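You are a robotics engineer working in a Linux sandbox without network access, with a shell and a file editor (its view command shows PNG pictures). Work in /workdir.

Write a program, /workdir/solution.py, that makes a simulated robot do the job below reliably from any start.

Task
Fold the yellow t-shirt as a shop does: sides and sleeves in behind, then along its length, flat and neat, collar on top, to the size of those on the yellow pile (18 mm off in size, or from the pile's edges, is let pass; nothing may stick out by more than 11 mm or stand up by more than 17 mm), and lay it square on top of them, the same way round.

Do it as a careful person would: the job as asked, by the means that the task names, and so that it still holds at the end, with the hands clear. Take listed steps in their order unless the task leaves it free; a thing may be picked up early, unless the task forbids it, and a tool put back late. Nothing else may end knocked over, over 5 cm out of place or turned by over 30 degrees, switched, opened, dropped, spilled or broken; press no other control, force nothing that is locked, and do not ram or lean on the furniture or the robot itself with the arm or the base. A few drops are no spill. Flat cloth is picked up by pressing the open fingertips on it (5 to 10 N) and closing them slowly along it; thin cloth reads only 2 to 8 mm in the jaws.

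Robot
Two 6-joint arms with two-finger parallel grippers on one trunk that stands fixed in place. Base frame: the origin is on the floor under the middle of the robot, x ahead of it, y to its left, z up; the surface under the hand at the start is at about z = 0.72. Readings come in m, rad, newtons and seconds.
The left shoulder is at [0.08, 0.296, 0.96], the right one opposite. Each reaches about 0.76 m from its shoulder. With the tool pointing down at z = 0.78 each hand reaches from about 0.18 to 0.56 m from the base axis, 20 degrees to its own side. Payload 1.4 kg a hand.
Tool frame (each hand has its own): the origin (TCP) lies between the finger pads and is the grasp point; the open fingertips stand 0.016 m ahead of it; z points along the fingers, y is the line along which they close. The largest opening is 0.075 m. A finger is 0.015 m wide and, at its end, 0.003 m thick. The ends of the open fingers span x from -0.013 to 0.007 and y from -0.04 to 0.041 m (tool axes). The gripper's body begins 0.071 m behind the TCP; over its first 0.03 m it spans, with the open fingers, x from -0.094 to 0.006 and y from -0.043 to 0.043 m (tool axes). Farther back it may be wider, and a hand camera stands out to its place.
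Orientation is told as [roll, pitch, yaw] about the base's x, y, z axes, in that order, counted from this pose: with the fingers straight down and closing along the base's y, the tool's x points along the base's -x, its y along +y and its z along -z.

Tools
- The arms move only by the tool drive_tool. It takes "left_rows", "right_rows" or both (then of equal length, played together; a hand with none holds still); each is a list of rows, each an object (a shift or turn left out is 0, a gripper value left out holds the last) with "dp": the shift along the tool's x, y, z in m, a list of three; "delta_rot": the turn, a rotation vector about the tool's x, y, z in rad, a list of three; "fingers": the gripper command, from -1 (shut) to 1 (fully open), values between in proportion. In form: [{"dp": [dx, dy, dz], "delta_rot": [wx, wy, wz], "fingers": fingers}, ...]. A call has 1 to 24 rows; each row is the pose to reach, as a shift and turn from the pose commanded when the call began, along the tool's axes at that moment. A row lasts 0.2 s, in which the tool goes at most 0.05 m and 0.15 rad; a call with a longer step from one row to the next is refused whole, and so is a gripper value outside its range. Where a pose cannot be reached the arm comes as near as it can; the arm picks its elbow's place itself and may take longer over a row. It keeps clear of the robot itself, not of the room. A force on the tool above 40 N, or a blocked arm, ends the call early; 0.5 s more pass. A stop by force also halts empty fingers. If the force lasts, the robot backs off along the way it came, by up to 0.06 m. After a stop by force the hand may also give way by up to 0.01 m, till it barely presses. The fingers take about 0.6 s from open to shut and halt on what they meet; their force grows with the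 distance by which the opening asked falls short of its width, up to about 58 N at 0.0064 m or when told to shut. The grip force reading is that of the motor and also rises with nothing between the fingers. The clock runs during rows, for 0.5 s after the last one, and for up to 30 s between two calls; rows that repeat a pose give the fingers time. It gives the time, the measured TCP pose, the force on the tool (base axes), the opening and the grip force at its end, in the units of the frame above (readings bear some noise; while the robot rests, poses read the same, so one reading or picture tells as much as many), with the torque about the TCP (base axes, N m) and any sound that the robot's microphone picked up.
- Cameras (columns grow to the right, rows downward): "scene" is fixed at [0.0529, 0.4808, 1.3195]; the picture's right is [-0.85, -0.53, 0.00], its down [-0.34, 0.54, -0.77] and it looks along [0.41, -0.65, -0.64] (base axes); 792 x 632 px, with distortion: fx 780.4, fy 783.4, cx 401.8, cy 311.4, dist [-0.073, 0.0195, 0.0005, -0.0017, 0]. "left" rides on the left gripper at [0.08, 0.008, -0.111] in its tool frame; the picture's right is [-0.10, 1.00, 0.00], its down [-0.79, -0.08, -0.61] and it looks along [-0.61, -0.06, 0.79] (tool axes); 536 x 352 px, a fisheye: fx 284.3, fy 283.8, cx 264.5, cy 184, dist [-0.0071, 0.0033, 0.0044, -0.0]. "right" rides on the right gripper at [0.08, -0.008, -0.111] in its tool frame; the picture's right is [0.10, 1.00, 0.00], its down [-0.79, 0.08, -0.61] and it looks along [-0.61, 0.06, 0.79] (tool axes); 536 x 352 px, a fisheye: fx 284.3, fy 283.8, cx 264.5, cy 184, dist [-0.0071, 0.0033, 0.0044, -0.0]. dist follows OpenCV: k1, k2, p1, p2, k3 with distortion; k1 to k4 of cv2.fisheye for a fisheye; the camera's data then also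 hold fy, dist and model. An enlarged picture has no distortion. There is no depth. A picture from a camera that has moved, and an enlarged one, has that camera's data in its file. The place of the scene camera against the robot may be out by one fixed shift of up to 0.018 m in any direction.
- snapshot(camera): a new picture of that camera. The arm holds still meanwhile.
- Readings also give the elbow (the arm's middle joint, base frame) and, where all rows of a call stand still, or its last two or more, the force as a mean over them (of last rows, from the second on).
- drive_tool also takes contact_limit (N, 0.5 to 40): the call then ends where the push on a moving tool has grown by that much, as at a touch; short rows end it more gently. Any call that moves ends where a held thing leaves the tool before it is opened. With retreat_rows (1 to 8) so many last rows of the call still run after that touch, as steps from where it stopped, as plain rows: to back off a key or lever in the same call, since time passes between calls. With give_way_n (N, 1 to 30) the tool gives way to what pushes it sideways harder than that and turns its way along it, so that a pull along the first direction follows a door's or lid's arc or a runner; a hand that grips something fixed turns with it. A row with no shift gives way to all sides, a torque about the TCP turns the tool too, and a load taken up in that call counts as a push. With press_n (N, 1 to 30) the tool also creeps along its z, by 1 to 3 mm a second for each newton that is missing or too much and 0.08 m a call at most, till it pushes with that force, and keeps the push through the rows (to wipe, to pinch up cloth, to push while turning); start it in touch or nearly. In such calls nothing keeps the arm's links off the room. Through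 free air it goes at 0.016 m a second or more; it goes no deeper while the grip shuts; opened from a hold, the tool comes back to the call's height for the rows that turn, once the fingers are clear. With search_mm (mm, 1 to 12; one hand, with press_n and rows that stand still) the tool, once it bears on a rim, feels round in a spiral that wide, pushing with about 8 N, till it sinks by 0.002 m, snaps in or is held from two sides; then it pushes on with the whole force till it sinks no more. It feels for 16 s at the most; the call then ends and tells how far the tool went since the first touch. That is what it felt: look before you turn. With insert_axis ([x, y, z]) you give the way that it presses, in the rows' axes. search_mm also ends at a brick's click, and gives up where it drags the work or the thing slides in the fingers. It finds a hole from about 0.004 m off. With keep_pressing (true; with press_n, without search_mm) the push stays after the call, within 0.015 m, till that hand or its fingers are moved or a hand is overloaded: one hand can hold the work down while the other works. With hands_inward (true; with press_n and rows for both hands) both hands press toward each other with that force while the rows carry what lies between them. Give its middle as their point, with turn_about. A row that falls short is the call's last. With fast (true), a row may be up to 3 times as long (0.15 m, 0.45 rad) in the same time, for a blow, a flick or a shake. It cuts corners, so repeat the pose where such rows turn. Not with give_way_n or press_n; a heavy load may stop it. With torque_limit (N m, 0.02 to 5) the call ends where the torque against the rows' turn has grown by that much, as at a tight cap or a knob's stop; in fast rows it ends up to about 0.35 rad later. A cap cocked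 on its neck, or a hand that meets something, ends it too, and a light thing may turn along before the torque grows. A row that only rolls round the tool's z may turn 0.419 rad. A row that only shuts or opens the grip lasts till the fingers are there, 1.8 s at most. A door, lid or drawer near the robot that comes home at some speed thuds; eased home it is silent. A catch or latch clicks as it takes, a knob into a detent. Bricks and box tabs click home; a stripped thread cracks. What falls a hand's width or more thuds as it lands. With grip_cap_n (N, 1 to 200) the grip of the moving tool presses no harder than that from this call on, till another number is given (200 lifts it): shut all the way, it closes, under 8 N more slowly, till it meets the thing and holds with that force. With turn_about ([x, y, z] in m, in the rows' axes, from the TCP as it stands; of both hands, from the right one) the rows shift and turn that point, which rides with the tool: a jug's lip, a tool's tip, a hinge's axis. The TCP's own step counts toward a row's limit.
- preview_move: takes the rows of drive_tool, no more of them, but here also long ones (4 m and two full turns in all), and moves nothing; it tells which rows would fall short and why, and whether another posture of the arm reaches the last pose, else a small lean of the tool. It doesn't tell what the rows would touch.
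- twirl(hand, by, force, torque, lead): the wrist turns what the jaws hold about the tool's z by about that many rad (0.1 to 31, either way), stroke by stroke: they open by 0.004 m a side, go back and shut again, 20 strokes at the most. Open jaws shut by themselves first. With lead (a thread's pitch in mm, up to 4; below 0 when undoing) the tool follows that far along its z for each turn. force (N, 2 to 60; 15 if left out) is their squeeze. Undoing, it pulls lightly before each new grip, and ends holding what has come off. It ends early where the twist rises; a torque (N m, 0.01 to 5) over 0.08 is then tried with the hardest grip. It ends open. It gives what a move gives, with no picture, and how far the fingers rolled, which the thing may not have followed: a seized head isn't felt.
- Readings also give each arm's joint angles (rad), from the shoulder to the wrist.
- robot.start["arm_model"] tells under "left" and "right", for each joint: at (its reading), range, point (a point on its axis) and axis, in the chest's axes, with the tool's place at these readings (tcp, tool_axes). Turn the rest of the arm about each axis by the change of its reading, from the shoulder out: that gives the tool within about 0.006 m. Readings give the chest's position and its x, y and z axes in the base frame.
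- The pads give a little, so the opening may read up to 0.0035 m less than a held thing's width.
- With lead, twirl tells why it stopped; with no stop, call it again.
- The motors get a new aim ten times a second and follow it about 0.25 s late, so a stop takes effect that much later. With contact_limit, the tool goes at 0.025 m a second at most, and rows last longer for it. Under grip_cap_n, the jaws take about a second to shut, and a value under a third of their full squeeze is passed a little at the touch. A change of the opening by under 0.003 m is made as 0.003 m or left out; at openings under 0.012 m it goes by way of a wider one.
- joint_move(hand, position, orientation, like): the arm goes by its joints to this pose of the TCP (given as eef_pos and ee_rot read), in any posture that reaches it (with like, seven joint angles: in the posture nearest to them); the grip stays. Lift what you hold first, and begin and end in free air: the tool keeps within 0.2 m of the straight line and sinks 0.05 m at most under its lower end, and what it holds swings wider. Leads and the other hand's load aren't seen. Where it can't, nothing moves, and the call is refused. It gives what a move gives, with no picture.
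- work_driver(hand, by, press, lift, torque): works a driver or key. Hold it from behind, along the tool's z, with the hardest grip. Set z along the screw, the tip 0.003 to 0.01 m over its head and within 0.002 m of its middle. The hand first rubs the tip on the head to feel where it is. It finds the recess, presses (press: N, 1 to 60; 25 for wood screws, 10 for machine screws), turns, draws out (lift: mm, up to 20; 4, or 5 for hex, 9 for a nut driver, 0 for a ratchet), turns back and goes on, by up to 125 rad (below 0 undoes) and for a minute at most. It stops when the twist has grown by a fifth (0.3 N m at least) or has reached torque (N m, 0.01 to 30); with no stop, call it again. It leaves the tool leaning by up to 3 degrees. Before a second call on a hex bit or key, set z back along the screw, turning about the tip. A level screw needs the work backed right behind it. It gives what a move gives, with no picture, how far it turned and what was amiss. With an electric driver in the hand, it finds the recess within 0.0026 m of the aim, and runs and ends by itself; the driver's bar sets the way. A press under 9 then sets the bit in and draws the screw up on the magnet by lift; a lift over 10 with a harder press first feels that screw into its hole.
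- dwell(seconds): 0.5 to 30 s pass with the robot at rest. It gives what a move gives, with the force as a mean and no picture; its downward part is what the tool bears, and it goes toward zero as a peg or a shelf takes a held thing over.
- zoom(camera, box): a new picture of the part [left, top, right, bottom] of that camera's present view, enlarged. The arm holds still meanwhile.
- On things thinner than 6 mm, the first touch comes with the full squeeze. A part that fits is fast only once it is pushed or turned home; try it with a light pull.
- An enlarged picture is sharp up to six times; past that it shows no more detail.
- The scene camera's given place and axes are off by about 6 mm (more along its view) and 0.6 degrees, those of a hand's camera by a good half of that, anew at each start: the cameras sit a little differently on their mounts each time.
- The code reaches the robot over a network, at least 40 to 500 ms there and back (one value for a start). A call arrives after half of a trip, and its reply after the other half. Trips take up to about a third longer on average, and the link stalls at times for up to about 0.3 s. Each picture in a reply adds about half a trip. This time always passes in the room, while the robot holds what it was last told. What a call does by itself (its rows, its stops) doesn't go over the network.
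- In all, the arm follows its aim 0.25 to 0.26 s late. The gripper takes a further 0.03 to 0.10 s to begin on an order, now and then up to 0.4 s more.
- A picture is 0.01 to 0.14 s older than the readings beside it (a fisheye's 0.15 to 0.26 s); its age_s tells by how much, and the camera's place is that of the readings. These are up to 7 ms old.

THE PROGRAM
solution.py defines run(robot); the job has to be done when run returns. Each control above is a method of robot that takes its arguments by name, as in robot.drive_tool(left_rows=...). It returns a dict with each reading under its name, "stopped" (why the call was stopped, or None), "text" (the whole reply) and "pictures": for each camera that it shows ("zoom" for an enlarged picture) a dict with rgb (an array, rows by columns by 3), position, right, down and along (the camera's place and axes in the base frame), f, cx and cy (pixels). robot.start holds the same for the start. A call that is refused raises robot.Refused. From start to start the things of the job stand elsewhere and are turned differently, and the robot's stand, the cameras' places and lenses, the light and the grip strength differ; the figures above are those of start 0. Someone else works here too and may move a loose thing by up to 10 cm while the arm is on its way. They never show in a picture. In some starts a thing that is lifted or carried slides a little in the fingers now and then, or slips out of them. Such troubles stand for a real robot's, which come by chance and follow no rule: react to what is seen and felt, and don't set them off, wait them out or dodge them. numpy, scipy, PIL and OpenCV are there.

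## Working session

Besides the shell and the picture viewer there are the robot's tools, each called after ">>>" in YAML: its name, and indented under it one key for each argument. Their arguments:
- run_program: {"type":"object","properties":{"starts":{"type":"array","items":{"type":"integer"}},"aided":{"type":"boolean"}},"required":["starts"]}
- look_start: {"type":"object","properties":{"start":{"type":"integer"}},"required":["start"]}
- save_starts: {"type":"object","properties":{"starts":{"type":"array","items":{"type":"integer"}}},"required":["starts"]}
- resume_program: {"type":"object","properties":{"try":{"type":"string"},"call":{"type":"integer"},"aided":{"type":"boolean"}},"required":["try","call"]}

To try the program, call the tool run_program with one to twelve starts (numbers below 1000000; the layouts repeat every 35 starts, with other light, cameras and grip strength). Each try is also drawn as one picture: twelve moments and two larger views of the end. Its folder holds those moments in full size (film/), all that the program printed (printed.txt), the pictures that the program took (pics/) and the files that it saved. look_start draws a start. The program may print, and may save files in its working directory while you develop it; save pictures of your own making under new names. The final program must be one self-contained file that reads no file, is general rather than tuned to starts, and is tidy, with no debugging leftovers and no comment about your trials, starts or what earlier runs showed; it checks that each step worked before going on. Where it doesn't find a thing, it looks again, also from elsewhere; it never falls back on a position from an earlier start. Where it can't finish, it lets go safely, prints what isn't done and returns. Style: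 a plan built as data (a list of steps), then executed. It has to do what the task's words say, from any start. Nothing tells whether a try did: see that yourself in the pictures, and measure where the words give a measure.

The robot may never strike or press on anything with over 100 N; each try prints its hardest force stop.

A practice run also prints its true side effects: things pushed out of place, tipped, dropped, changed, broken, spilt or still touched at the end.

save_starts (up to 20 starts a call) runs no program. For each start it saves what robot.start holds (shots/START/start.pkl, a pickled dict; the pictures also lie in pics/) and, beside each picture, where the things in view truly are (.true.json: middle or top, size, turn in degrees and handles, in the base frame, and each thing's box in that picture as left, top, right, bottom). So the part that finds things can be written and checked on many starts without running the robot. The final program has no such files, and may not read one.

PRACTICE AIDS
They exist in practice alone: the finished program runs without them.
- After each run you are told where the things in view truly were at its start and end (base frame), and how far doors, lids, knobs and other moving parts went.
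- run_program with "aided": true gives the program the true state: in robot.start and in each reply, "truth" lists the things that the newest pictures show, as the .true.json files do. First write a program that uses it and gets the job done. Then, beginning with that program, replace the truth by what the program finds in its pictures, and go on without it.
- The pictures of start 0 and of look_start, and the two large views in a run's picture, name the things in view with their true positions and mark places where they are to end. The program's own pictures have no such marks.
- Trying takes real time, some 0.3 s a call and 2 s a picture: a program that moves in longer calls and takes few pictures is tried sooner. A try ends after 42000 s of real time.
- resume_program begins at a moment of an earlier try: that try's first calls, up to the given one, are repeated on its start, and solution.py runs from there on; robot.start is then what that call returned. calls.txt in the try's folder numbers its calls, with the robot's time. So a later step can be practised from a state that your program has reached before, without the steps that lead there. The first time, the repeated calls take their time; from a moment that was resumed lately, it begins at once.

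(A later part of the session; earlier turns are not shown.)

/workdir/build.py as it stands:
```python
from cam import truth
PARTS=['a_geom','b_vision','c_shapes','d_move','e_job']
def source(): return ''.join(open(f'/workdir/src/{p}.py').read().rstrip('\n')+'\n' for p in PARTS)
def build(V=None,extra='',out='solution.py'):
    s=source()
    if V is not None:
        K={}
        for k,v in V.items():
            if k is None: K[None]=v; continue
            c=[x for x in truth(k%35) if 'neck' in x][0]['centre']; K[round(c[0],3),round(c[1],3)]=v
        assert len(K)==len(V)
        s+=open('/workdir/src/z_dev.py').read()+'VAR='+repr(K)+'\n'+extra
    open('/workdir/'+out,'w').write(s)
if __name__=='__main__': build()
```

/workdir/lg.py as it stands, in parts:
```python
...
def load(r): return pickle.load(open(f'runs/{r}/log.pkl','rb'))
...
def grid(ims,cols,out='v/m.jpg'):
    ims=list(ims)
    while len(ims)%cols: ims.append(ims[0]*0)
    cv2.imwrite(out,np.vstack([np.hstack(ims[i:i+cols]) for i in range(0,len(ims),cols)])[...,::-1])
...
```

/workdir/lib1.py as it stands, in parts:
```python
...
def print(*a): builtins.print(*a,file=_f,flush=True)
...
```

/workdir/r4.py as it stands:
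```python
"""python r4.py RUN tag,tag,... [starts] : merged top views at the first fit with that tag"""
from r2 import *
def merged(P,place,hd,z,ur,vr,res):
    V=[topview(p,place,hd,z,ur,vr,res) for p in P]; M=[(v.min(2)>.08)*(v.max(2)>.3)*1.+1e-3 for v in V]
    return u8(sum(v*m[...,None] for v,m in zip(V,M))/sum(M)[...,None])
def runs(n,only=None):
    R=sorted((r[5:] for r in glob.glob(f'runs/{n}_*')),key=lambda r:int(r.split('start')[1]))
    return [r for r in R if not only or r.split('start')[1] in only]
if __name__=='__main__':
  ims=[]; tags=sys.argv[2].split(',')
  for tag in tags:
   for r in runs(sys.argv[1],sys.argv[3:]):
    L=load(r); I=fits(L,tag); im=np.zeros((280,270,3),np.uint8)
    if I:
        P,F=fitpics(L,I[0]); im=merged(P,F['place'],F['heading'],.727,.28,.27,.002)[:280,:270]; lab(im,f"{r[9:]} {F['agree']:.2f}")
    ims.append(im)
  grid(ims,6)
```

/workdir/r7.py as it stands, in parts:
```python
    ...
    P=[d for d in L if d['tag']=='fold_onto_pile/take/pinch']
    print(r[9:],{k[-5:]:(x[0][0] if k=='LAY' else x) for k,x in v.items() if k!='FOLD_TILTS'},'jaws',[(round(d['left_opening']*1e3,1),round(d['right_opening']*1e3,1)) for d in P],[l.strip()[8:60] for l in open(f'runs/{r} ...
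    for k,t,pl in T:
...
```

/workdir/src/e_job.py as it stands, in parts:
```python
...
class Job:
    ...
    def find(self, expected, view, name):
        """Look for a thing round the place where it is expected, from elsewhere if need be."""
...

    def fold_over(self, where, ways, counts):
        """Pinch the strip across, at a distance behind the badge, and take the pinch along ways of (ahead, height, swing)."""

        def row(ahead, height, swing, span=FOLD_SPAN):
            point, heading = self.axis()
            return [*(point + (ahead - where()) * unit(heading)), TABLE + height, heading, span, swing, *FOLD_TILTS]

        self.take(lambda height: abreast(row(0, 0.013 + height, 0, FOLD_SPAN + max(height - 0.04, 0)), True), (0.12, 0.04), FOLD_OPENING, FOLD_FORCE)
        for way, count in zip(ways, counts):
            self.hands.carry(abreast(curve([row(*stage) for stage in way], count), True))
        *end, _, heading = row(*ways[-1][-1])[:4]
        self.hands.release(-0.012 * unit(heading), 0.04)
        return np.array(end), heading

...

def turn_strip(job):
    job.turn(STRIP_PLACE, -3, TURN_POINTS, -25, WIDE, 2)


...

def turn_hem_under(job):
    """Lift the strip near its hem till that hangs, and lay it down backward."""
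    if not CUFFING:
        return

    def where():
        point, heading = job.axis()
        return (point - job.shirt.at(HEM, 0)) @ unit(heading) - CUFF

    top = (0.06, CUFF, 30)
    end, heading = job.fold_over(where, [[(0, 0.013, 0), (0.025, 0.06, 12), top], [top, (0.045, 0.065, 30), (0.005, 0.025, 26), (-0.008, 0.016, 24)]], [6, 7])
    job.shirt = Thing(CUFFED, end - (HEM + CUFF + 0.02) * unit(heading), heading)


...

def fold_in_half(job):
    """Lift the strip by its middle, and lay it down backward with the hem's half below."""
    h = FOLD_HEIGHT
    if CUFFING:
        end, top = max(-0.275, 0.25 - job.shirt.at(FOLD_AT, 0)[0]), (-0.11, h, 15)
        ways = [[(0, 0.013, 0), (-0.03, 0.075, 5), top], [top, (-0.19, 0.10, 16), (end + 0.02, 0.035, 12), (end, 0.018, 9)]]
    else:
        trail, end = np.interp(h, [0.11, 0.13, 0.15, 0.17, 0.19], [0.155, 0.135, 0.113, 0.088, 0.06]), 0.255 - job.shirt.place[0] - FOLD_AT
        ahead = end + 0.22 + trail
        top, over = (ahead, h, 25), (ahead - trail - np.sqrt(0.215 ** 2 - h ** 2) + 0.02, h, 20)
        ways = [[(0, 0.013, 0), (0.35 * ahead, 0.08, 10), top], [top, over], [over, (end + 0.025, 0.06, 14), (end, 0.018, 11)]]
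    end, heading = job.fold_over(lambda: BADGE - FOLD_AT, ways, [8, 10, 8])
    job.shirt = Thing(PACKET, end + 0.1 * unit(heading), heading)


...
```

View /workdir/v/m.jpg

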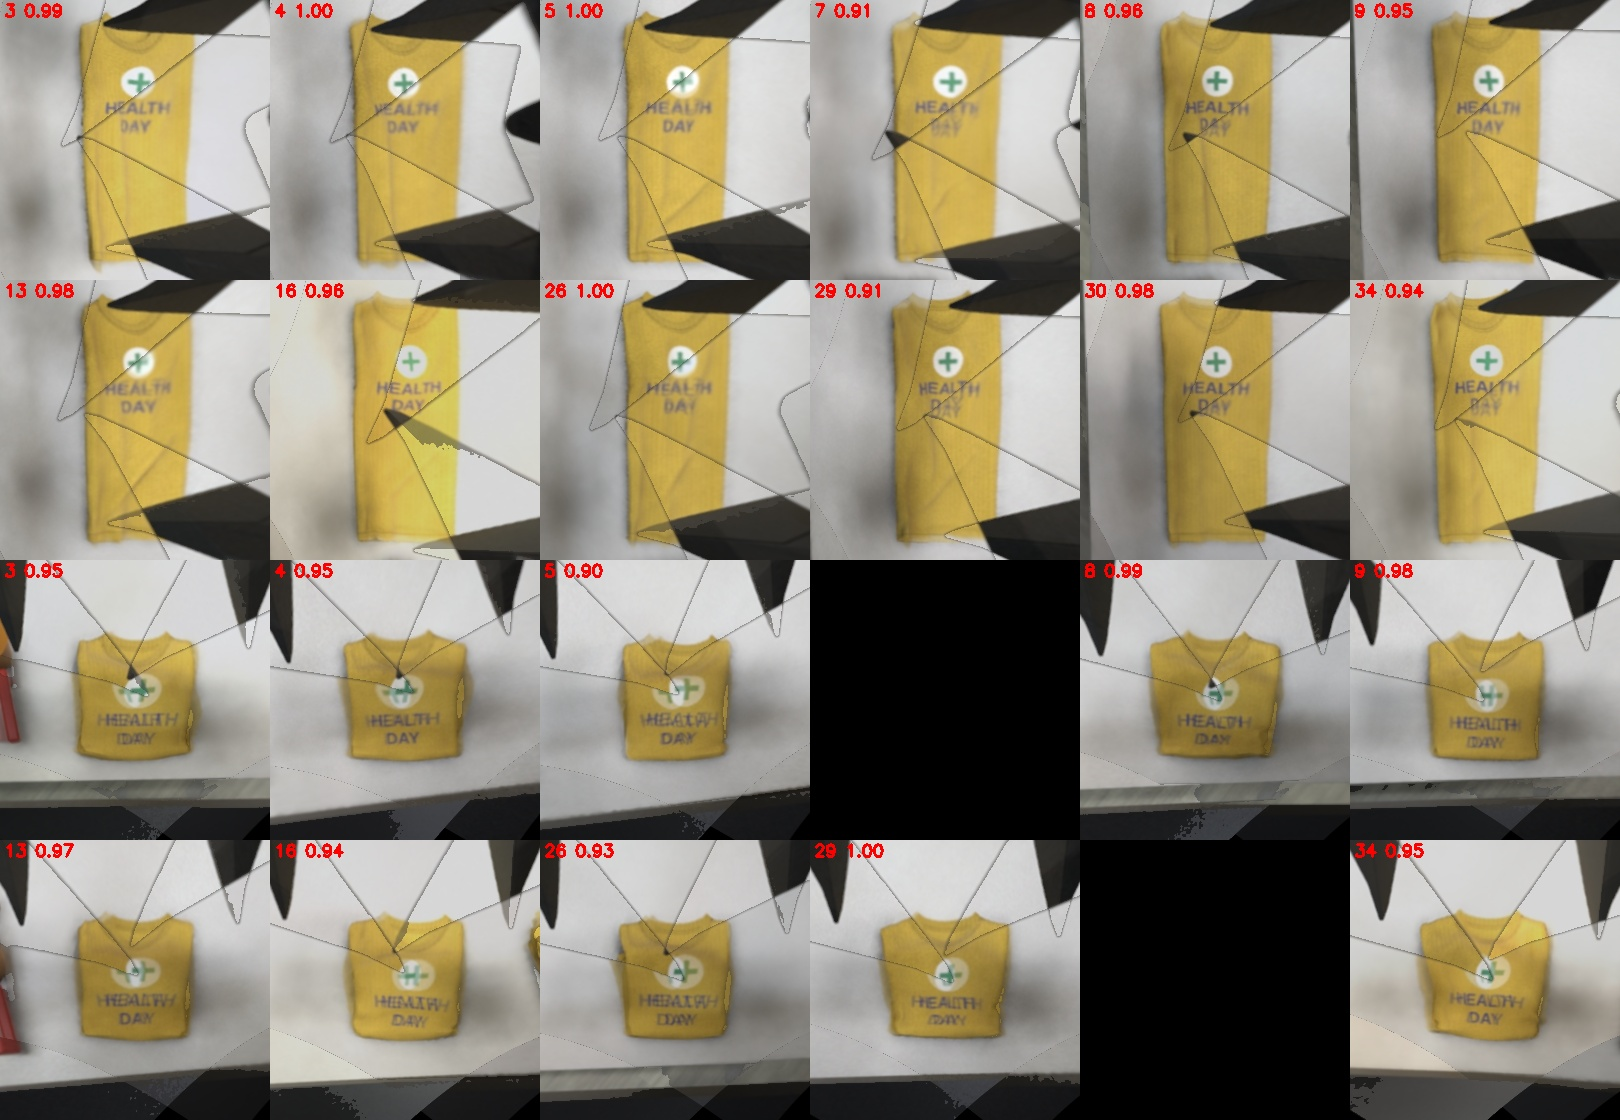

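```bash
cd /workdir; ls runs | sed 's/_start.*//' | uniq -c | tr '\n' ' '; echo; ls old; for f in e1 e2 e3 e4 e5 e6 p1 p2 p3 mk5 mk6 mk7 mk8 mk9; do echo "== $f $(wc -l < $f.py)"; grep -n '"""\|^def \|^#' $f.py | head -12 | cut -c1-170; done; grep -h '"""' old/src01[479]/e_job.py | sort | uniq -c | cut -c1-200
```

```text
      1 002       1 004       1 005       3 006       6 008       1 009      12 010       5 011       1 012      12 013      12 014       3 015       2 016      12 017       5 018      12 019       6 020      12 021 
src014
src017
src019
== e1 25
1:def run(robot):
== e2 29
1:def prev(b,h,p,R):
5:def run(robot):
== e3 37
1:def plan(start,t,cy,ua,ub,op):
16:def run(robot):
== e4 58
2:def armpath(ch,h,C):
7:def shut(b,hs,op,n=6,press=5):
10:def plan(start,t,V):
24:def run(robot):
== e5 99
1:def unit(a): return np.array([np.cos(np.radians(a)),np.sin(np.radians(a))])
2:def armpath(ch,h,C,f=None):
8:def tilt_for(ch,h,p,yaw,z=.76):
13:def shut(b,hs,op,n,press=5):
16:def shirt(b):
21:def pile(b):
23:def plan_rot(ch,t):
31:def plan_zig(ch,t,V,cy):
42:def main(b):
96:def run(robot):
== e6 104
1:def plan_turn(ch,C,Ct,a0,a1,pts,y0):
9:def to(b,ch,tag,f=None,n=1,**t):
11:def turn(b,ch,P,ro,F):
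17:def plan_zig(ch,t,V,cy):
27:def strip(t):
29:def stack(b):
32:def main(b):
101:def run(robot):
== p1 21
2:def prev(b,h,path):
6:def run(robot):
== p2 23
1:def stack(b,tag):
4:def main(b):
20:def run(robot):
== p3 16
1:def prev(b,P):
7:def run(robot):
== mk5 5
== mk6 5
== mk7 5
== mk8 6
== mk9 10
      2         """A thing's place by the part of it that is in view; as it was, if that cannot be made out."""
      1         """Come down on the shirt by stages, and see it anew from each."""
      2         """Come down on the shirt by stages, see it anew from each, and pinch it."""
      3         """Lay down what the hands hold, open them and raise them."""
      3         """Look for a thing round the place where it is expected, from elsewhere if need be."""
      1         """Press on the middle of the pile and draw it to a place."""
      1         """Slide the shirt to a new place and heading under both hands; a delay over 1 holds the shift back."""
      1         """Slide the shirt to a new place and heading under both hands; a timing over 1 holds the shift back."""
      1         """Slide the shirt to a new place and heading under both hands; delay holds the shift back."""
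      3         """The thing as the pictures show it, or None. The hands are then steered by what they saw."""
      3     """Do a step till its check passes. Gives what is wrong in the end, or None."""
      3     """Find the shirt and the pile, and learn the arms' errors from the shirt's known outline."""
      1     """Hang the folded shirt from the corners of its open end, and lay it on the pile from the fold on."""
      2     """Hang the shirt from its left fold, lay its right side down, and lay the body back over it."""
      1     """Hang the shirt from the line of its far fold, and lay it down on its face with that side on its back."""
      2     """Hang the strip from its middle, and lay both halves on the pile, the hem's half below."""
      1     """Lift the hem by its corners, see where that has drawn the shoulders, and lay it on them."""
      1     """Press on the middle of the pile and draw it."""
      1     """Push on the lowest shirt's left side with both fingertips, and steer it to a heading on the way."""
      1     """Push on the lowest shirt, along a line through the pile's middle."""
      1     """Push the pile home by stages, and turn it toward its first heading in the last one."""
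      1     """Take the far sleeve and the hem's far corner over onto the back."""
      3     """The hands, and the shirt and the pile as last seen."""
      1     """The pile where both hands reach it, turned so that a straight push on its side takes it home."""
      1     """Where both hands reach the pile."""
```

```bash
cd /workdir; cat r8.py r5.py; python r8.py 019 fold_onto_pile 2>&1 | head -40 | cut -c1-200
```

```text
"""python r8.py RUN step starts : the shirt's own corners in the hands' frame at each picture of a step"""
from r4 import *
for r in runs(sys.argv[1],sys.argv[3:]):
    L=load(r); print(r[9:]); l=rt=None; last=None
    for i,d in enumerate(L):
        l=d.get('left_tip',l); rt=d.get('right_tip',rt)
        t=next((x for x in d.get('truth') or [] if 'neck' in x),None)
        if t and d['tag'].startswith('snap') and sys.argv[2] in d['tag']+L[i-1]['tag'] and 'own_corners' in t:
            o=(l+rt)/2; h=bearing(l-rt)-90; s=f(loc(t['own_corners']+[t['neck']],o[:2],h),o[2])
            if s!=last: print('  %3d %5.1f'%(i,d['clock']),'z%4d dz%3d'%((o[2]-.72)*1e3,(l[2]-rt[2])*1e3),s)
            last=s
"""python r5.py RUN tag box scale cols starts : scene pictures after calls whose tag contains tag"""
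from r4 import *
x0,y0,x1,y1=eval(sys.argv[3]); k=float(sys.argv[4]); ims=[]
for r in runs(sys.argv[1],sys.argv[6:]):
    L=load(r)
    for i,d in enumerate(L):
        if d['tag'].startswith('snap') and 'scene' in d['pictures'] and any((t in L[i-1]['tag'] and not d.get('mark')) or t=='@'+d.get('mark','') for t in sys.argv[2].split(',')):
            ims.append(lab(cv2.resize(d['pictures']['scene']['rgb'][y0:y1,x0:x1],None,fx=k,fy=k,interpolation=cv2.INTER_AREA),f'{r[9:]} {i}'))
grid(ims,int(sys.argv[5]))
3
   65 105.0 z 153 dz -1 (-229    3 -152) (-219  -22 -150) ( 131   41 -152) ( 152  -54 -147) ( 235    7 -151)
   68 107.3 z  54 dz  1 (-226   -9 -53) (-215  -35 -51) ( 133   37 -53) ( 156  -58 -48) ( 238    5 -52)
   74 117.9 z  74 dz  5 (-183   23 -72) (-188   -9 -73) (  98   43 -73) ( 122  -52 -68) ( 203   14 -72)
   76 123.0 z 325 dz -3 (   0   60 -212) (   6  -18 -233) (   1   15 -183) (  27   -8 -175) (  31   27 -219)
   77 123.0 z 325 dz -3 (  -4   59 -212) (   5  -18 -233) (   0   15 -183) (  26   -8 -175) (  30   26 -219)
   78 123.0 z 325 dz -3 (  -5   59 -212) (   2  -19 -233) (  -2   14 -183) (  23   -8 -176) (  24   27 -219)
   80 126.1 z 182 dz  0 (  51   73 -181) (  70  -15 -181) (  39   19 -170) (  69    3 -163) (  97   34 -180)
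   84 129.1 z  80 dz -6 ( 201   49 -11) ( 208  -48 -10) ( 177    1 -13) ( 177  -25   0) ( 214   -3 -21)
   86 130.8 z 139 dz -1 ( 213   61 -70) ( 227  -34 -70) ( 192   12 -72) ( 194  -14 -58) ( 229   11 -81)
4
   66 102.0 z 154 dz -2 (-230   23 -143) (-223    1 -152) ( 134   54 -153) ( 147  -71 -149) ( 239    3 -152)
   69 104.3 z  53 dz  0 (-224   19 -42) (-216   -3 -51) ( 140   54 -52) ( 154  -71 -48) ( 246    5 -51)
   75 115.4 z  73 dz  2 (-185   30 -71) (-183   -8 -72) ( 116   53 -72) ( 122  -76 -68) ( 217   -3 -71)
   77 120.8 z 318 dz -5 (   4   28 -223) (  20  -46 -233) ( -11    2 -187) (  30  -47 -176) (  30  -16 -231)
   78 120.8 z 318 dz -5 (   4   30 -223) (  18  -49 -233) ( -10    2 -187) (  31  -48 -176) (  31  -17 -231)
   79 120.8 z 318 dz -5 (   2   28 -223) (  17  -48 -233) ( -13    1 -187) (  29  -47 -176) (  28  -17 -231)
   81 124.2 z 143 dz  0 (  98   46 -141) (  99  -54 -138) (  60    2 -138) (  97  -37 -136) ( 154   -8 -141)
   85 127.3 z  81 dz  1 ( 192   72 -22) ( 214  -37 -34) ( 177   24 -16) ( 175  -26  -4) ( 214    7 -37)
   87 129.1 z 139 dz  0 ( 213   66 -81) ( 232  -43 -93) ( 196   20 -74) ( 193  -31 -63) ( 231    1 -97)
5
   66 106.0 z 154 dz -1 (-228   22 -152) (-227    7 -152) ( 135   77 -153) ( 152  -66 -149) ( 246   -4 -152)
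   69 108.6 z  53 dz  1 (-221   13 -51) (-220   -1 -51) ( 142   68 -52) ( 159  -75 -48) ( 253  -13 -51)
   75 120.0 z  74 dz  2 (-179   22 -72) (-179    2 -73) ( 113   65 -73) ( 118  -84 -69) ( 216  -27 -72)
   77 125.3 z 346 dz -3 (   0   39 -244) (  21  -44 -238) (  10   23 -171) (  34  -37 -198) (  46  -49 -227)
   78 125.3 z 346 dz -3 (   2   38 -244) (  18  -45 -238) (   9   22 -171) (  32  -39 -198) (  46  -50 -227)
   79 125.3 z 346 dz -3 (   0   38 -244) (  20  -46 -238) (   9   22 -171) (  33  -38 -198) (  48  -49 -226)
   81 128.7 z 182 dz -2 ( 142   50 -177) ( 137  -47 -172) ( 116   28 -120) ( 144  -35 -137) ( 158  -40 -168)
   82 128.7 z 182 dz -2 ( 142   50 -176) ( 137  -47 -172) ( 116   28 -120) ( 144  -35 -137) ( 158  -40 -168)
   85 132.1 z  86 dz  5 ( 226   67 -16) ( 230  -39 -23) ( 165   43 -18) ( 200  -21 -12) ( 229  -24 -19)
   87 134.0 z 137 dz  0 ( 246   58 -68) ( 248  -48 -75) ( 184   35 -69) ( 218  -30 -63) ( 248  -33 -71)
7
   65  99.4 z 154 dz -2 (-241   17 -153) (-238  -17 -153) ( 125   36 -153) ( 136  -91 -149) ( 233  -22 -152)
   68 101.8 z  52 dz  0 (-231    5 -51) (-227  -29 -51) ( 133   42 -51) ( 151  -84 -47) ( 244  -10 -50)
   74 112.8 z  74 dz  6 (-192   23 -72) (-192  -11 -73) (  98   46 -73) ( 105  -84 -69) ( 203  -17 -72)
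   76 117.8 z 330 dz -7 (   0   47 -241) (  14  -48 -227) (   2   -2 -182) (  19    6 -204) (  33  -27 -224)
   77 117.8 z 330 dz -7 (  -3   45 -241) (   9  -47 -227) (  -2   -3 -182) (  13    5 -204) (  27  -27 -224)
   78 117.8 z 330 dz -7 (  -7   41 -244) (   8  -53 -227) (  -4   -5 -183) (  12    2 -207) (  24  -34 -225)
   80 120.9 z 181 dz  0 (  67   55 -179) (  69  -44 -177) (  38    1 -166) (  67   24 -180) ( 102  -18 -179)
   84 124.1 z  80 dz  0 ( 214   54  -6) ( 213  -42  -9) ( 184    4  -8) ( 205   21  -9) ( 224  -23 -11)
```

```bash
cd /workdir; python - <<'E'
from r4 import *
for r in runs('021',['3','5','13','9','16']):
    L=load(r); print(r[9:]); l=rt=None; last=None
    for i,d in enumerate(L):
        l=d.get('left_tip',l); rt=d.get('right_tip',rt)
        t=next((x for x in d.get('truth') or [] if 'neck' in x),None)
        if t and d['tag'].startswith('snap') and 'own_corners' in t and (d.get('after','').find('fold_over')>=0 or d.get('mark') in('turn_strip','turn_hem_under','fold_in_half')):
            o=(l+rt)/2
            print('  %3d %-14s'%(i,d.get('mark') or ''),'hands x%4d z%4d'%(o[0]*1e3,(o[2]-.72)*1e3),'hem',[(int(c[0]*1e3),int((c[2]-.72)*1e3)) for c in t['own_corners'][:2]],'neck',int(t['neck'][0]*1e3),'near',int(np.sort(np.array(t['corners'])[:,0])[:2].mean()*1e3),t['top_z'],'jaws',d['left_opening'],d['right_opening'])
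E
python r5.py 021 fold_over/carry,@turn_hem_under,@fold_in_half "(330,130,730,430)" 0.66 6 3 13 5
```

```text
3
   49 turn_strip     hands x 290 z 245 hem [(316, 2), (314, 2)] neck 781 near 312 0.745 jaws 0.075 0.0745
   60                hands x 459 z  87 hem [(449, 10), (437, 2)] neck 764 near 422 0.833 jaws 0.0037 0.0037
   62                hands x 401 z  19 hem [(446, 1), (432, 1)] neck 758 near 395 0.763 jaws 0.0037 0.0039
   67 turn_hem_under hands x 291 z 245 hem [(446, 1), (433, 1)] neck 758 near 387 0.759 jaws 0.0747 0.0748
   78                hands x 408 z 125 hem [(463, 2), (434, 1)] neck 571 near 374 0.868 jaws 0.0067 0.0051
   80                hands x 256 z  19 hem [(395, 23), (383, 15)] neck 466 near 248 0.761 jaws 0.0067 0.0051
   85 fold_in_half   hands x 289 z 245 hem [(400, 21), (387, 11)] neck 471 near 247 0.762 jaws 0.0747 0.075
5
   49 turn_strip     hands x 289 z 245 hem [(322, 2), (327, 2)] neck 792 near 322 0.74 jaws 0.075 0.0746
   60                hands x 455 z  86 hem [(432, 1), (424, 2)] neck 771 near 422 0.818 jaws 0.0045 0.0063
   62                hands x 402 z  22 hem [(428, 1), (430, 1)] neck 770 near 408 0.76 jaws 0.0046 0.0065
   67 turn_hem_under hands x 290 z 244 hem [(433, 1), (431, 1)] neck 770 near 403 0.76 jaws 0.0746 0.075
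   78                hands x 403 z 125 hem [(435, 2), (431, 2)] neck 577 near 376 0.86 jaws 0.0052 0.005
   80                hands x 251 z  19 hem [(385, 24), (383, 20)] neck 469 near 258 0.766 jaws 0.0052 0.005
   85 fold_in_half   hands x 290 z 246 hem [(389, 21), (387, 17)] neck 473 near 249 0.767 jaws 0.075 0.075
9
   48 turn_strip     hands x 289 z 245 hem [(241, 2), (239, 1)] neck 715 near 238 0.74 jaws 0.075 0.075
   49 turn_hem_under hands x 289 z 245 hem [(241, 2), (239, 1)] neck 715 near 238 0.74 jaws 0.075 0.075
   60                hands x 580 z 132 hem [(436, 2), (434, 1)] neck 698 near 432 0.868 jaws 0.005 0.0067
   62                hands x 331 z 142 hem [(356, 2), (354, 1)] neck 481 near 324 0.878 jaws 0.005 0.0067
   64                hands x 252 z  19 hem [(352, 1), (350, 1)] neck 468 near 246 0.755 jaws 0.005 0.0065
   69 fold_in_half   hands x 291 z 244 hem [(352, 1), (351, 1)] neck 469 near 236 0.752 jaws 0.075 0.0745
13
   49 turn_strip     hands x 290 z 244 hem [(306, 2), (303, 1)] neck 776 near 302 0.741 jaws 0.0749 0.0749
   60                hands x 452 z  87 hem [(422, 2), (424, 2)] neck 758 near 415 0.826 jaws 0.0067 0.0041
   62                hands x 396 z  20 hem [(419, 1), (423, 2)] neck 753 near 385 0.762 jaws 0.007 0.0041
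   67 turn_hem_under hands x 288 z 244 hem [(419, 2), (422, 2)] neck 753 near 384 0.764 jaws 0.0749 0.0749
   78                hands x 402 z 149 hem [(418, 2), (421, 2)] neck 538 near 367 0.886 jaws 0.0074 0.0041
   80                hands x 254 z  21 hem [(398, 4), (396, 4)] neck 462 near 246 0.76 jaws 0.0074 0.0041
   85 fold_in_half   hands x 291 z 246 hem [(398, 2), (399, 4)] neck 465 near 232 0.761 jaws 0.0744 0.0749
16
   48 turn_strip     hands x 289 z 245 hem [(245, 2), (232, 1)] neck 710 near 236 0.743 jaws 0.0747 0.075
   49 turn_hem_under hands x 289 z 245 hem [(245, 2), (232, 1)] neck 710 near 236 0.743 jaws 0.0747 0.075
   60                hands x 579 z 134 hem [(450, 2), (440, 1)] neck 693 near 439 0.875 jaws 0.0042 0.0063
   62                hands x 331 z 141 hem [(337, 2), (327, 1)] neck 479 near 323 0.883 jaws 0.0042 0.0063
   64                hands x 252 z  19 hem [(332, 1), (325, 1)] neck 467 near 252 0.76 jaws 0.0042 0.0063
   69 fold_in_half   hands x 289 z 247 hem [(332, 1), (325, 1)] neck 468 near 238 0.76 jaws 0.075 0.075
```

View /workdir/v/m.jpg

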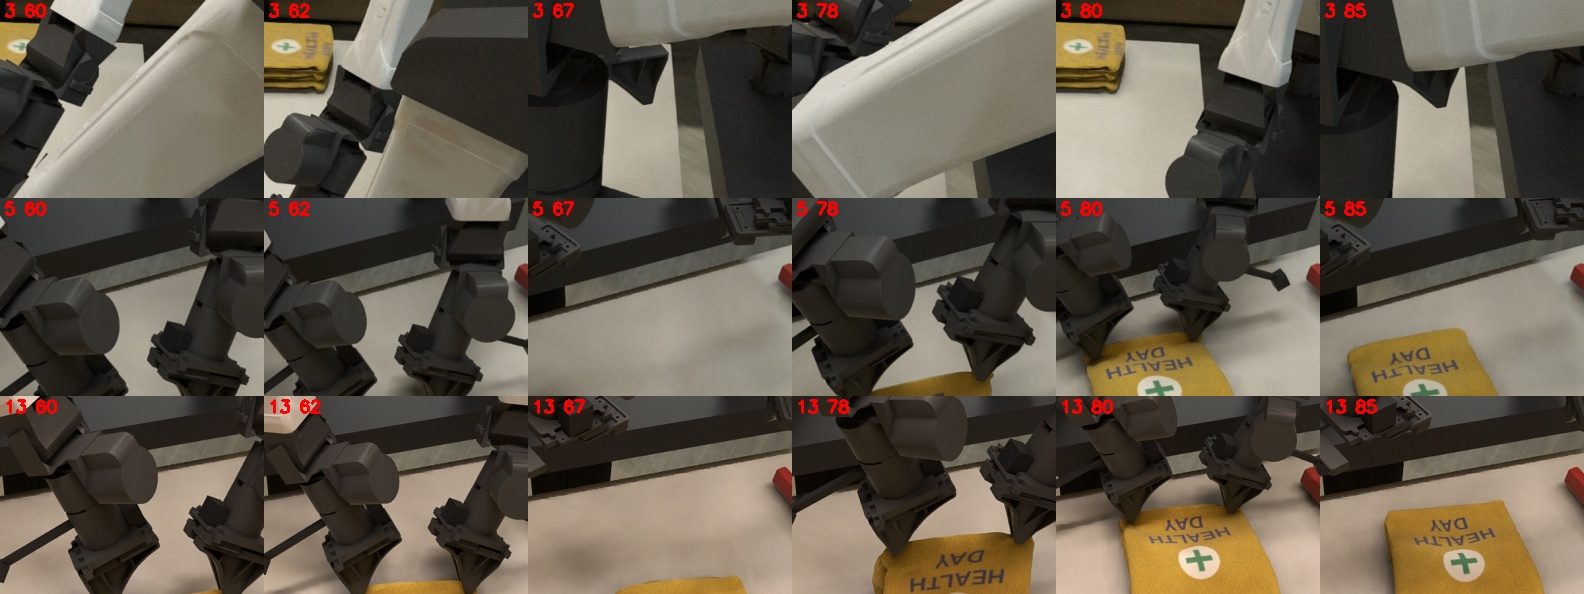

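```bash
cd /workdir; for s in 7 30; do echo == $s; grep -n -B9 -A4 "TROUBLE" runs/021_start$s/log.txt | cut -c1-170 | head -32; done; echo == 34; grep -A40 "TRUTH fold_in_half" runs/021_start34/log.txt | grep -v "^      " | cut -c1-150 | head -30; grep "TRUTH fetch" runs/021_start34/log.txt | sed 's/.*}, //'; echo; grep -h "TRUTH" runs/021_start9/log.txt | tail -1 | cut -c1-900; cat d3.py; cat src/x_ghost.py
```

```text
== 7
151-79 fold_in_half/fold_over/carry/follow 10 t=128.4 real=3964 
152-      l [0.2518 0.171  0.7421] off [ 6.  -4.8  4.1] F [-1.9, -0.9, 1.5] 0.0074
153-      r [0.2382 0.0121 0.7375] off [ 5.6  0.8 -0.5] F [0.2, -0.5, 1.5] 0.0067
154-81 fold_in_half/fold_over/release/follow 5 t=130.3 real=4043 
155-      l [0.2369 0.1772 0.8044] off [-3.   5.2 -2.7] F [1.5, -1.4, -0.5] 0.0396
156-      r [0.2238 0.0078 0.798 ] off [-2.4 -5.3 -4.4] F [1.1, -0.6, -2.2] 0.04
157-82 packet_is_folded/find_shirt/find/move/follow 19 t=131.2 real=4046 stopped in row 2 (right hand): the arm was blocked (hand on the robot's body); the commanded pose
158-      l [0.2391 0.1728 0.8047] off [ -60.9  -82.8 -160.3] F [-1.2, 0.1, 0.9] 0.0744
159-      r [0.2367 0.0135 0.8023] off [ -43.3  113.5 -162.7] F [5.2, 0.1, 3.2] 0.0744
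160:TROUBLE a move was stopped: stopped in row 2 (right hand): the arm was blocked (hand on the robot's body); the commanded pose is now the measured one
161-TRUTH fold_in_half ({'name': 'yellow t-shirt', 'centre': [0.338, 0.072, 0.734], 'corners': [[0.441, -0.06, 0.733], [0.468, 0.169, 0.736], [0.246, 0.185, 0.746], [0.21
162-84 let_go/release/follow 15 t=133.6 real=4056 
163-      l [0.2394 0.173  0.804 ] off [  0.3   0.2 -65.7] F [-2.6, 1.0, -0.2] 0.0396
164-      r [0.2232 0.0125 0.7976] off [-13.6  -1.  -69.7] F [-1.4, -2.2, -0.4] 0.0403
165-    >> right hand out of reach, approached as far as the arm can: row 8 (row 8: the arm would meet the other arm; short by 0.0 m and 0.087 rad)
166:TROUBLE the left hand does not get where it should
== 30
119-      l [0.3205 0.1631 0.8609] off [ 0.5  0.4 -4.1] F [-2.9, 0.6, -0.4] 0.0047
120-      r [ 0.3136 -0.0011  0.8645] off [ 1.3  1.1 -0.5] F [-0.2, 0.6, 0.1] 0.0047
121-63 fold_in_half/fold_over/carry/follow 8 t=107.3 real=3046 
122-      l [0.2427 0.1652 0.7389] off [ 3.8 -1.2  0.9] F [1.1, -1.2, -0.6] 0.0047
123-      r [0.2374 0.004  0.7428] off [6.3 2.4 4.8] F [0.0, 0.4, 0.7] 0.0047
124-    >> right hand out of reach, approached as far as the arm can: row 8 (row 8: the arm would meet the robot's body; short by 0.005 m and 0.0 rad)
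125-65 fold_in_half/fold_over/release/follow 5 t=109.3 real=3151 stopped in row 5 (right hand): the arm was blocked (arm near the robot's body); the commanded pose is now
126-      l [0.2387 0.1674 0.7443] off [  8.    1.7 -59.5] F [-1.2, -0.4, 2.0] 0.0397
127-      r [2.349e-01 7.000e-04 7.476e-01] off [  9.5  -3.9 -60.2] F [-0.1, -0.4, 1.2] 0.0397
128:TROUBLE a move was stopped: stopped in row 5 (right hand): the arm was blocked (arm near the robot's body); the commanded pose is now the measured one
129-66 let_go/release/follow 5 t=111.1 real=3186 
130-      l [0.2387 0.1684 0.8081] off [ 0.   1.  -1.2] F [-0.3, 0.0, -2.0] 0.0397
131-      r [ 2.336e-01 -4.000e-04  8.107e-01] off [-1.3 -1.  -1.9] F [-0.1, -1.1, -2.7] 0.0397
132-67 find_shirt/find/move/follow 19 t=115.6 real=3200 
--
137-      l [0.3287 0.2808 1.016 ] off [-1.3 -0.4  1. ] F [-2.1, 0.2, -1.8] 0.0747
138-      r [ 0.3096 -0.0596  1.0148] off [-0.4  0.4 -0.2] F [-2.4, -3.7, -1.3] 0.0747
139-  FIT 72 STRIP [0.4356 0.0549] -2.4 [  7  10   0  17   1   7   0  -4  -1 -21  -1 -12  -6   3] 91 0.51 cpu 0.02
140-  ORI left find_shirt/find/move/follow/<genexpr>/_aims 17 [  0.28   0.2    1.03 -30.    -8.     0.  ]
141-  ORI right find_shirt/find/move/follow/<genexpr>/_aims 15 [ 0.26 -0.14  1.03  7.   -8.    0.  ]
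142-73 find_shirt/find/move/follow 9 t=121.2 real=3225 
143-      l [0.2802 0.2017 1.0345] off [ 0.2  0.5 -0.5] F [1.5, -0.2, 1.6] 0.0747
144-      r [ 0.2605 -0.1404  1.034 ] off [ 0.5 -0.4 -1. ] F [0.3, 0.0, -1.8] 0.0747
145-  FIT 75 STRIP [0.4706 0.056 ] -2.3 [  5  13  -1  17   0  -1   1   1   0 -19  -3 -13  -2   1] 93 0.52 cpu 0.03
146:TROUBLE the shirt is not to be seen as it should lie
147-  ORI left let_go/release/follow/<genexpr>/_aims 32 [  0.28   0.2    1.1  -30.    -8.     0.  ]
148-  ORI right let_go/release/follow/<genexpr>/_aims 30 [ 0.26 -0.14  1.1   7.   -8.    0.  ]
149-76 let_go/release/follow 6 t=123.8 real=3236 
150-      l [0.2799 0.2009 1.0988] off [-0.3 -0.8 -0.7] F [0.5, 0.6, -1.8] 0.0397
--
159-      l [0.3299 0.2819 1.0145] off [-0.1  0.7 -0.5] F [0.0, -0.4, -1.6] 0.0747
160-      r [ 0.3114 -0.0599  1.0143] off [ 1.4  0.1 -0.7] F [-2.1, -3.1, -2.9] 0.0747
== 34
TRUTH fold_in_half ({'name': 'yellow t-shirt', 'centre': [0.334, 0.067, 0.735], 'corners': [[0.228, -0.034, 0.737], [0.454, -0.046, 0.729], [0.438, 0.
70 fetch_pile/find_pile/find/move/follow 10 t=115.5 real=3783 
  FIT 71 PILE [ 0.3086 -0.3322] -7.2 [] 58 1.0 cpu 0.01
72 fetch_pile/slide/move/follow 7 t=117.7 real=3794 
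73 fetch_pile/slide/press/move/follow 5 t=119.4 real=3803 
74 fetch_pile/slide/press 4 t=120.8 real=3821 
75 fetch_pile/slide/follow 8 t=123.0 real=3850 
76 fetch_pile/slide/move/follow 5 t=124.6 real=3868 
77 pile_is_near/find_pile/find/move/follow 7 t=126.7 real=3879 
  FIT 78 PILE [ 0.3664 -0.2586] -13.1 [] 61 0.95 cpu 0.01
TROUBLE the pile is not within reach of both hands
TRUTH fetch_pile ({'name': 'yellow t-shirt', 'centre': [0.334, 0.067, 0.735], 'corners': [[0.228, -0.034, 0.737], [0.454, -0.046, 0.729], [0.438, 0.2,
80 let_go/release/follow 6 t=128.9 real=3891 
81 fetch_pile/find_pile/find/move/follow 5 t=130.5 real=3897 
  FIT 82 PILE [ 0.3687 -0.262 ] -13.0 [] 58 1.0 cpu 0.01
83 fetch_pile/slide/move/follow 7 t=132.8 real=3908 
84 fetch_pile/slide/press/move/follow 5 t=134.4 real=3917 
85 fetch_pile/slide/press 4 t=135.8 real=3937 
86 fetch_pile/slide/follow 8 t=138.1 real=3966 
87 fetch_pile/slide/move/follow 5 t=139.7 real=3984 
88 pile_is_near/find_pile/find/move/follow 7 t=141.7 real=3991 
  FIT 89 PILE [ 0.3677 -0.2601] -10.0 [] 62 0.95 cpu 0.01
TROUBLE the pile is not within reach of both hands
TRUTH fetch_pile ({'name': 'yellow t-shirt', 'centre': [0.334, 0.067, 0.735], 'corners': [[0.228, -0.034, 0.737], [0.454, -0.046, 0.729], [0.438, 0.2,
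  ORI left let_go/release/follow/<genexpr>/_aims 23 [  0.31   0.22   1.09 -15.     0.     0.  ]
[([0.374, -0.269, 0.73], -14.0), ([0.379, -0.277, 0.751], -11.0), ([0.371, -0.265, 0.772], -13.0)])
[([0.376, -0.27, 0.73], -11.0), ([0.382, -0.275, 0.751], -9.0), ([0.373, -0.264, 0.772], -10.0)])
[([0.377, -0.27, 0.73], -11.0), ([0.382, -0.274, 0.751], -8.0), ([0.374, -0.264, 0.772], -9.0)])

TRUTH fetch_pile ({'name': 'yellow t-shirt', 'centre': [0.339, 0.073, 0.733], 'corners': [[0.457, -0.04, 0.731], [0.459, 0.181, 0.722], [0.243, 0.175, 0.735], [0.229, -0.025, 0.74]], 'top_z': 0.752, 'own_corners': [[0.352, 0.093, 0.721], [0.351, 0.051, 0.721], [0.393, 0.112, 0.733], [0.399, 0.035, 0.737]], 'lies_open': 0.29, 'neck': [0.469, 0.062, 0.722]}, [([0.422, -0.257, 0.73], 8.0), ([0.428, -0.261, 0.751], 10.0), ([0.416, -0.266, 0.772], 9.0)])
"""dry runs of given variants over layouts: shortfalls of place and orientation"""
from build import *
import sys,dry,io,contextlib
def check(V,starts=None):
    for s,v in V.items():
        build({None:v},'','tmp/sol_dry.py'); f=io.StringIO()
        with contextlib.redirect_stdout(f): dry.dry(s,'/workdir/tmp/sol_dry.py')
        t=f.getvalue().strip().split('\n'); print(s,t[-1],t[:-1][:4])
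        for l in open('tmp/log.txt'):
            if 'ORI' in l or 'TROUBLE' in l or 'Error' in l: print('    ',l.strip()[:150])
def EXTRA():
    global fit, search
    real = [True]; f0, s0, l0 = fit, search, Hands.look
    def fit(p, g, *a, **k):
        if real[0]: return f0(p, g, *a, **k)
        g.edge_count, g.agreement = 300, 1.; return g
    def search(p, shape, area, hs): return s0(p, shape, area, hs) if real[0] else Thing(shape, [(area[0]+area[1])/2, (area[2]+area[3])/2], np.mean(hs))
    Hands.look = lambda s, hands=HANDS: l0(s, hands) if real[0] else []
    def seen(job): pile_is_seen(job); real[0] = False
    PLAN[0] = PLAN[0]._replace(check=seen)
    Hands.check_hold = lambda s, *a: None
    Hands.press = lambda s, poses, force, opening: s.move(poses, opening)
    Hands.pinch = lambda s, poses, opening, *a: s.move(poses, 0.004)
    globals()['mark'] = lambda *a: None
    w0 = Hands.follow
    def follow(s, paths, opening=None, **o):
        paths = {h: np.atleast_2d(p).copy() for h, p in paths.items()}; rows = {}
        if min(p[:, 2].min() for p in paths.values()) < .83:
            for h, p in paths.items():
                arm = s.arms[h]; rows[h + '_rows'] = [{'dp': (arm.rotation.T @ (q - arm.tcp)).tolist(), 'delta_rot': rotvec(arm.rotation.T @ R).tolist()} for q, R in arm.aims(p[-24:])]
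            try: t = s.robot.r.preview_move(**rows)['text'].replace('\n', ' ')
            except s.robot.Refused as e: t = 'REF ' + str(e)
            note('PREV', _where(), t)
        for p in paths.values(): p[:, 2] = np.maximum(p[:, 2], np.where(p[:, 1] < -.24, .81, .757))
        try: w0(s, paths, opening)
        except Trouble: pass
    Hands.follow = follow
```

```bash
cd /workdir; python - <<'E'
from r4 import *
ims=[]
for r in runs('021',['5','9','3','13']):
    L=load(r)
    I=[i for i,d in enumerate(L) if d.get('after','').startswith('lay_on_pile/go') and 'scene' not in d['pictures']][:2]
    for i in I:
        h=next(iter(L[i]['pictures'])); ims.append(lab(np.ascontiguousarray(L[i]['pictures'][h]['rgb']).copy(),f'{r[9:]} {h}'))
grid([cv2.resize(i,None,fx=.75,fy=.75,interpolation=cv2.INTER_AREA) for i in ims],4)
E
```

```text
(no output)
```

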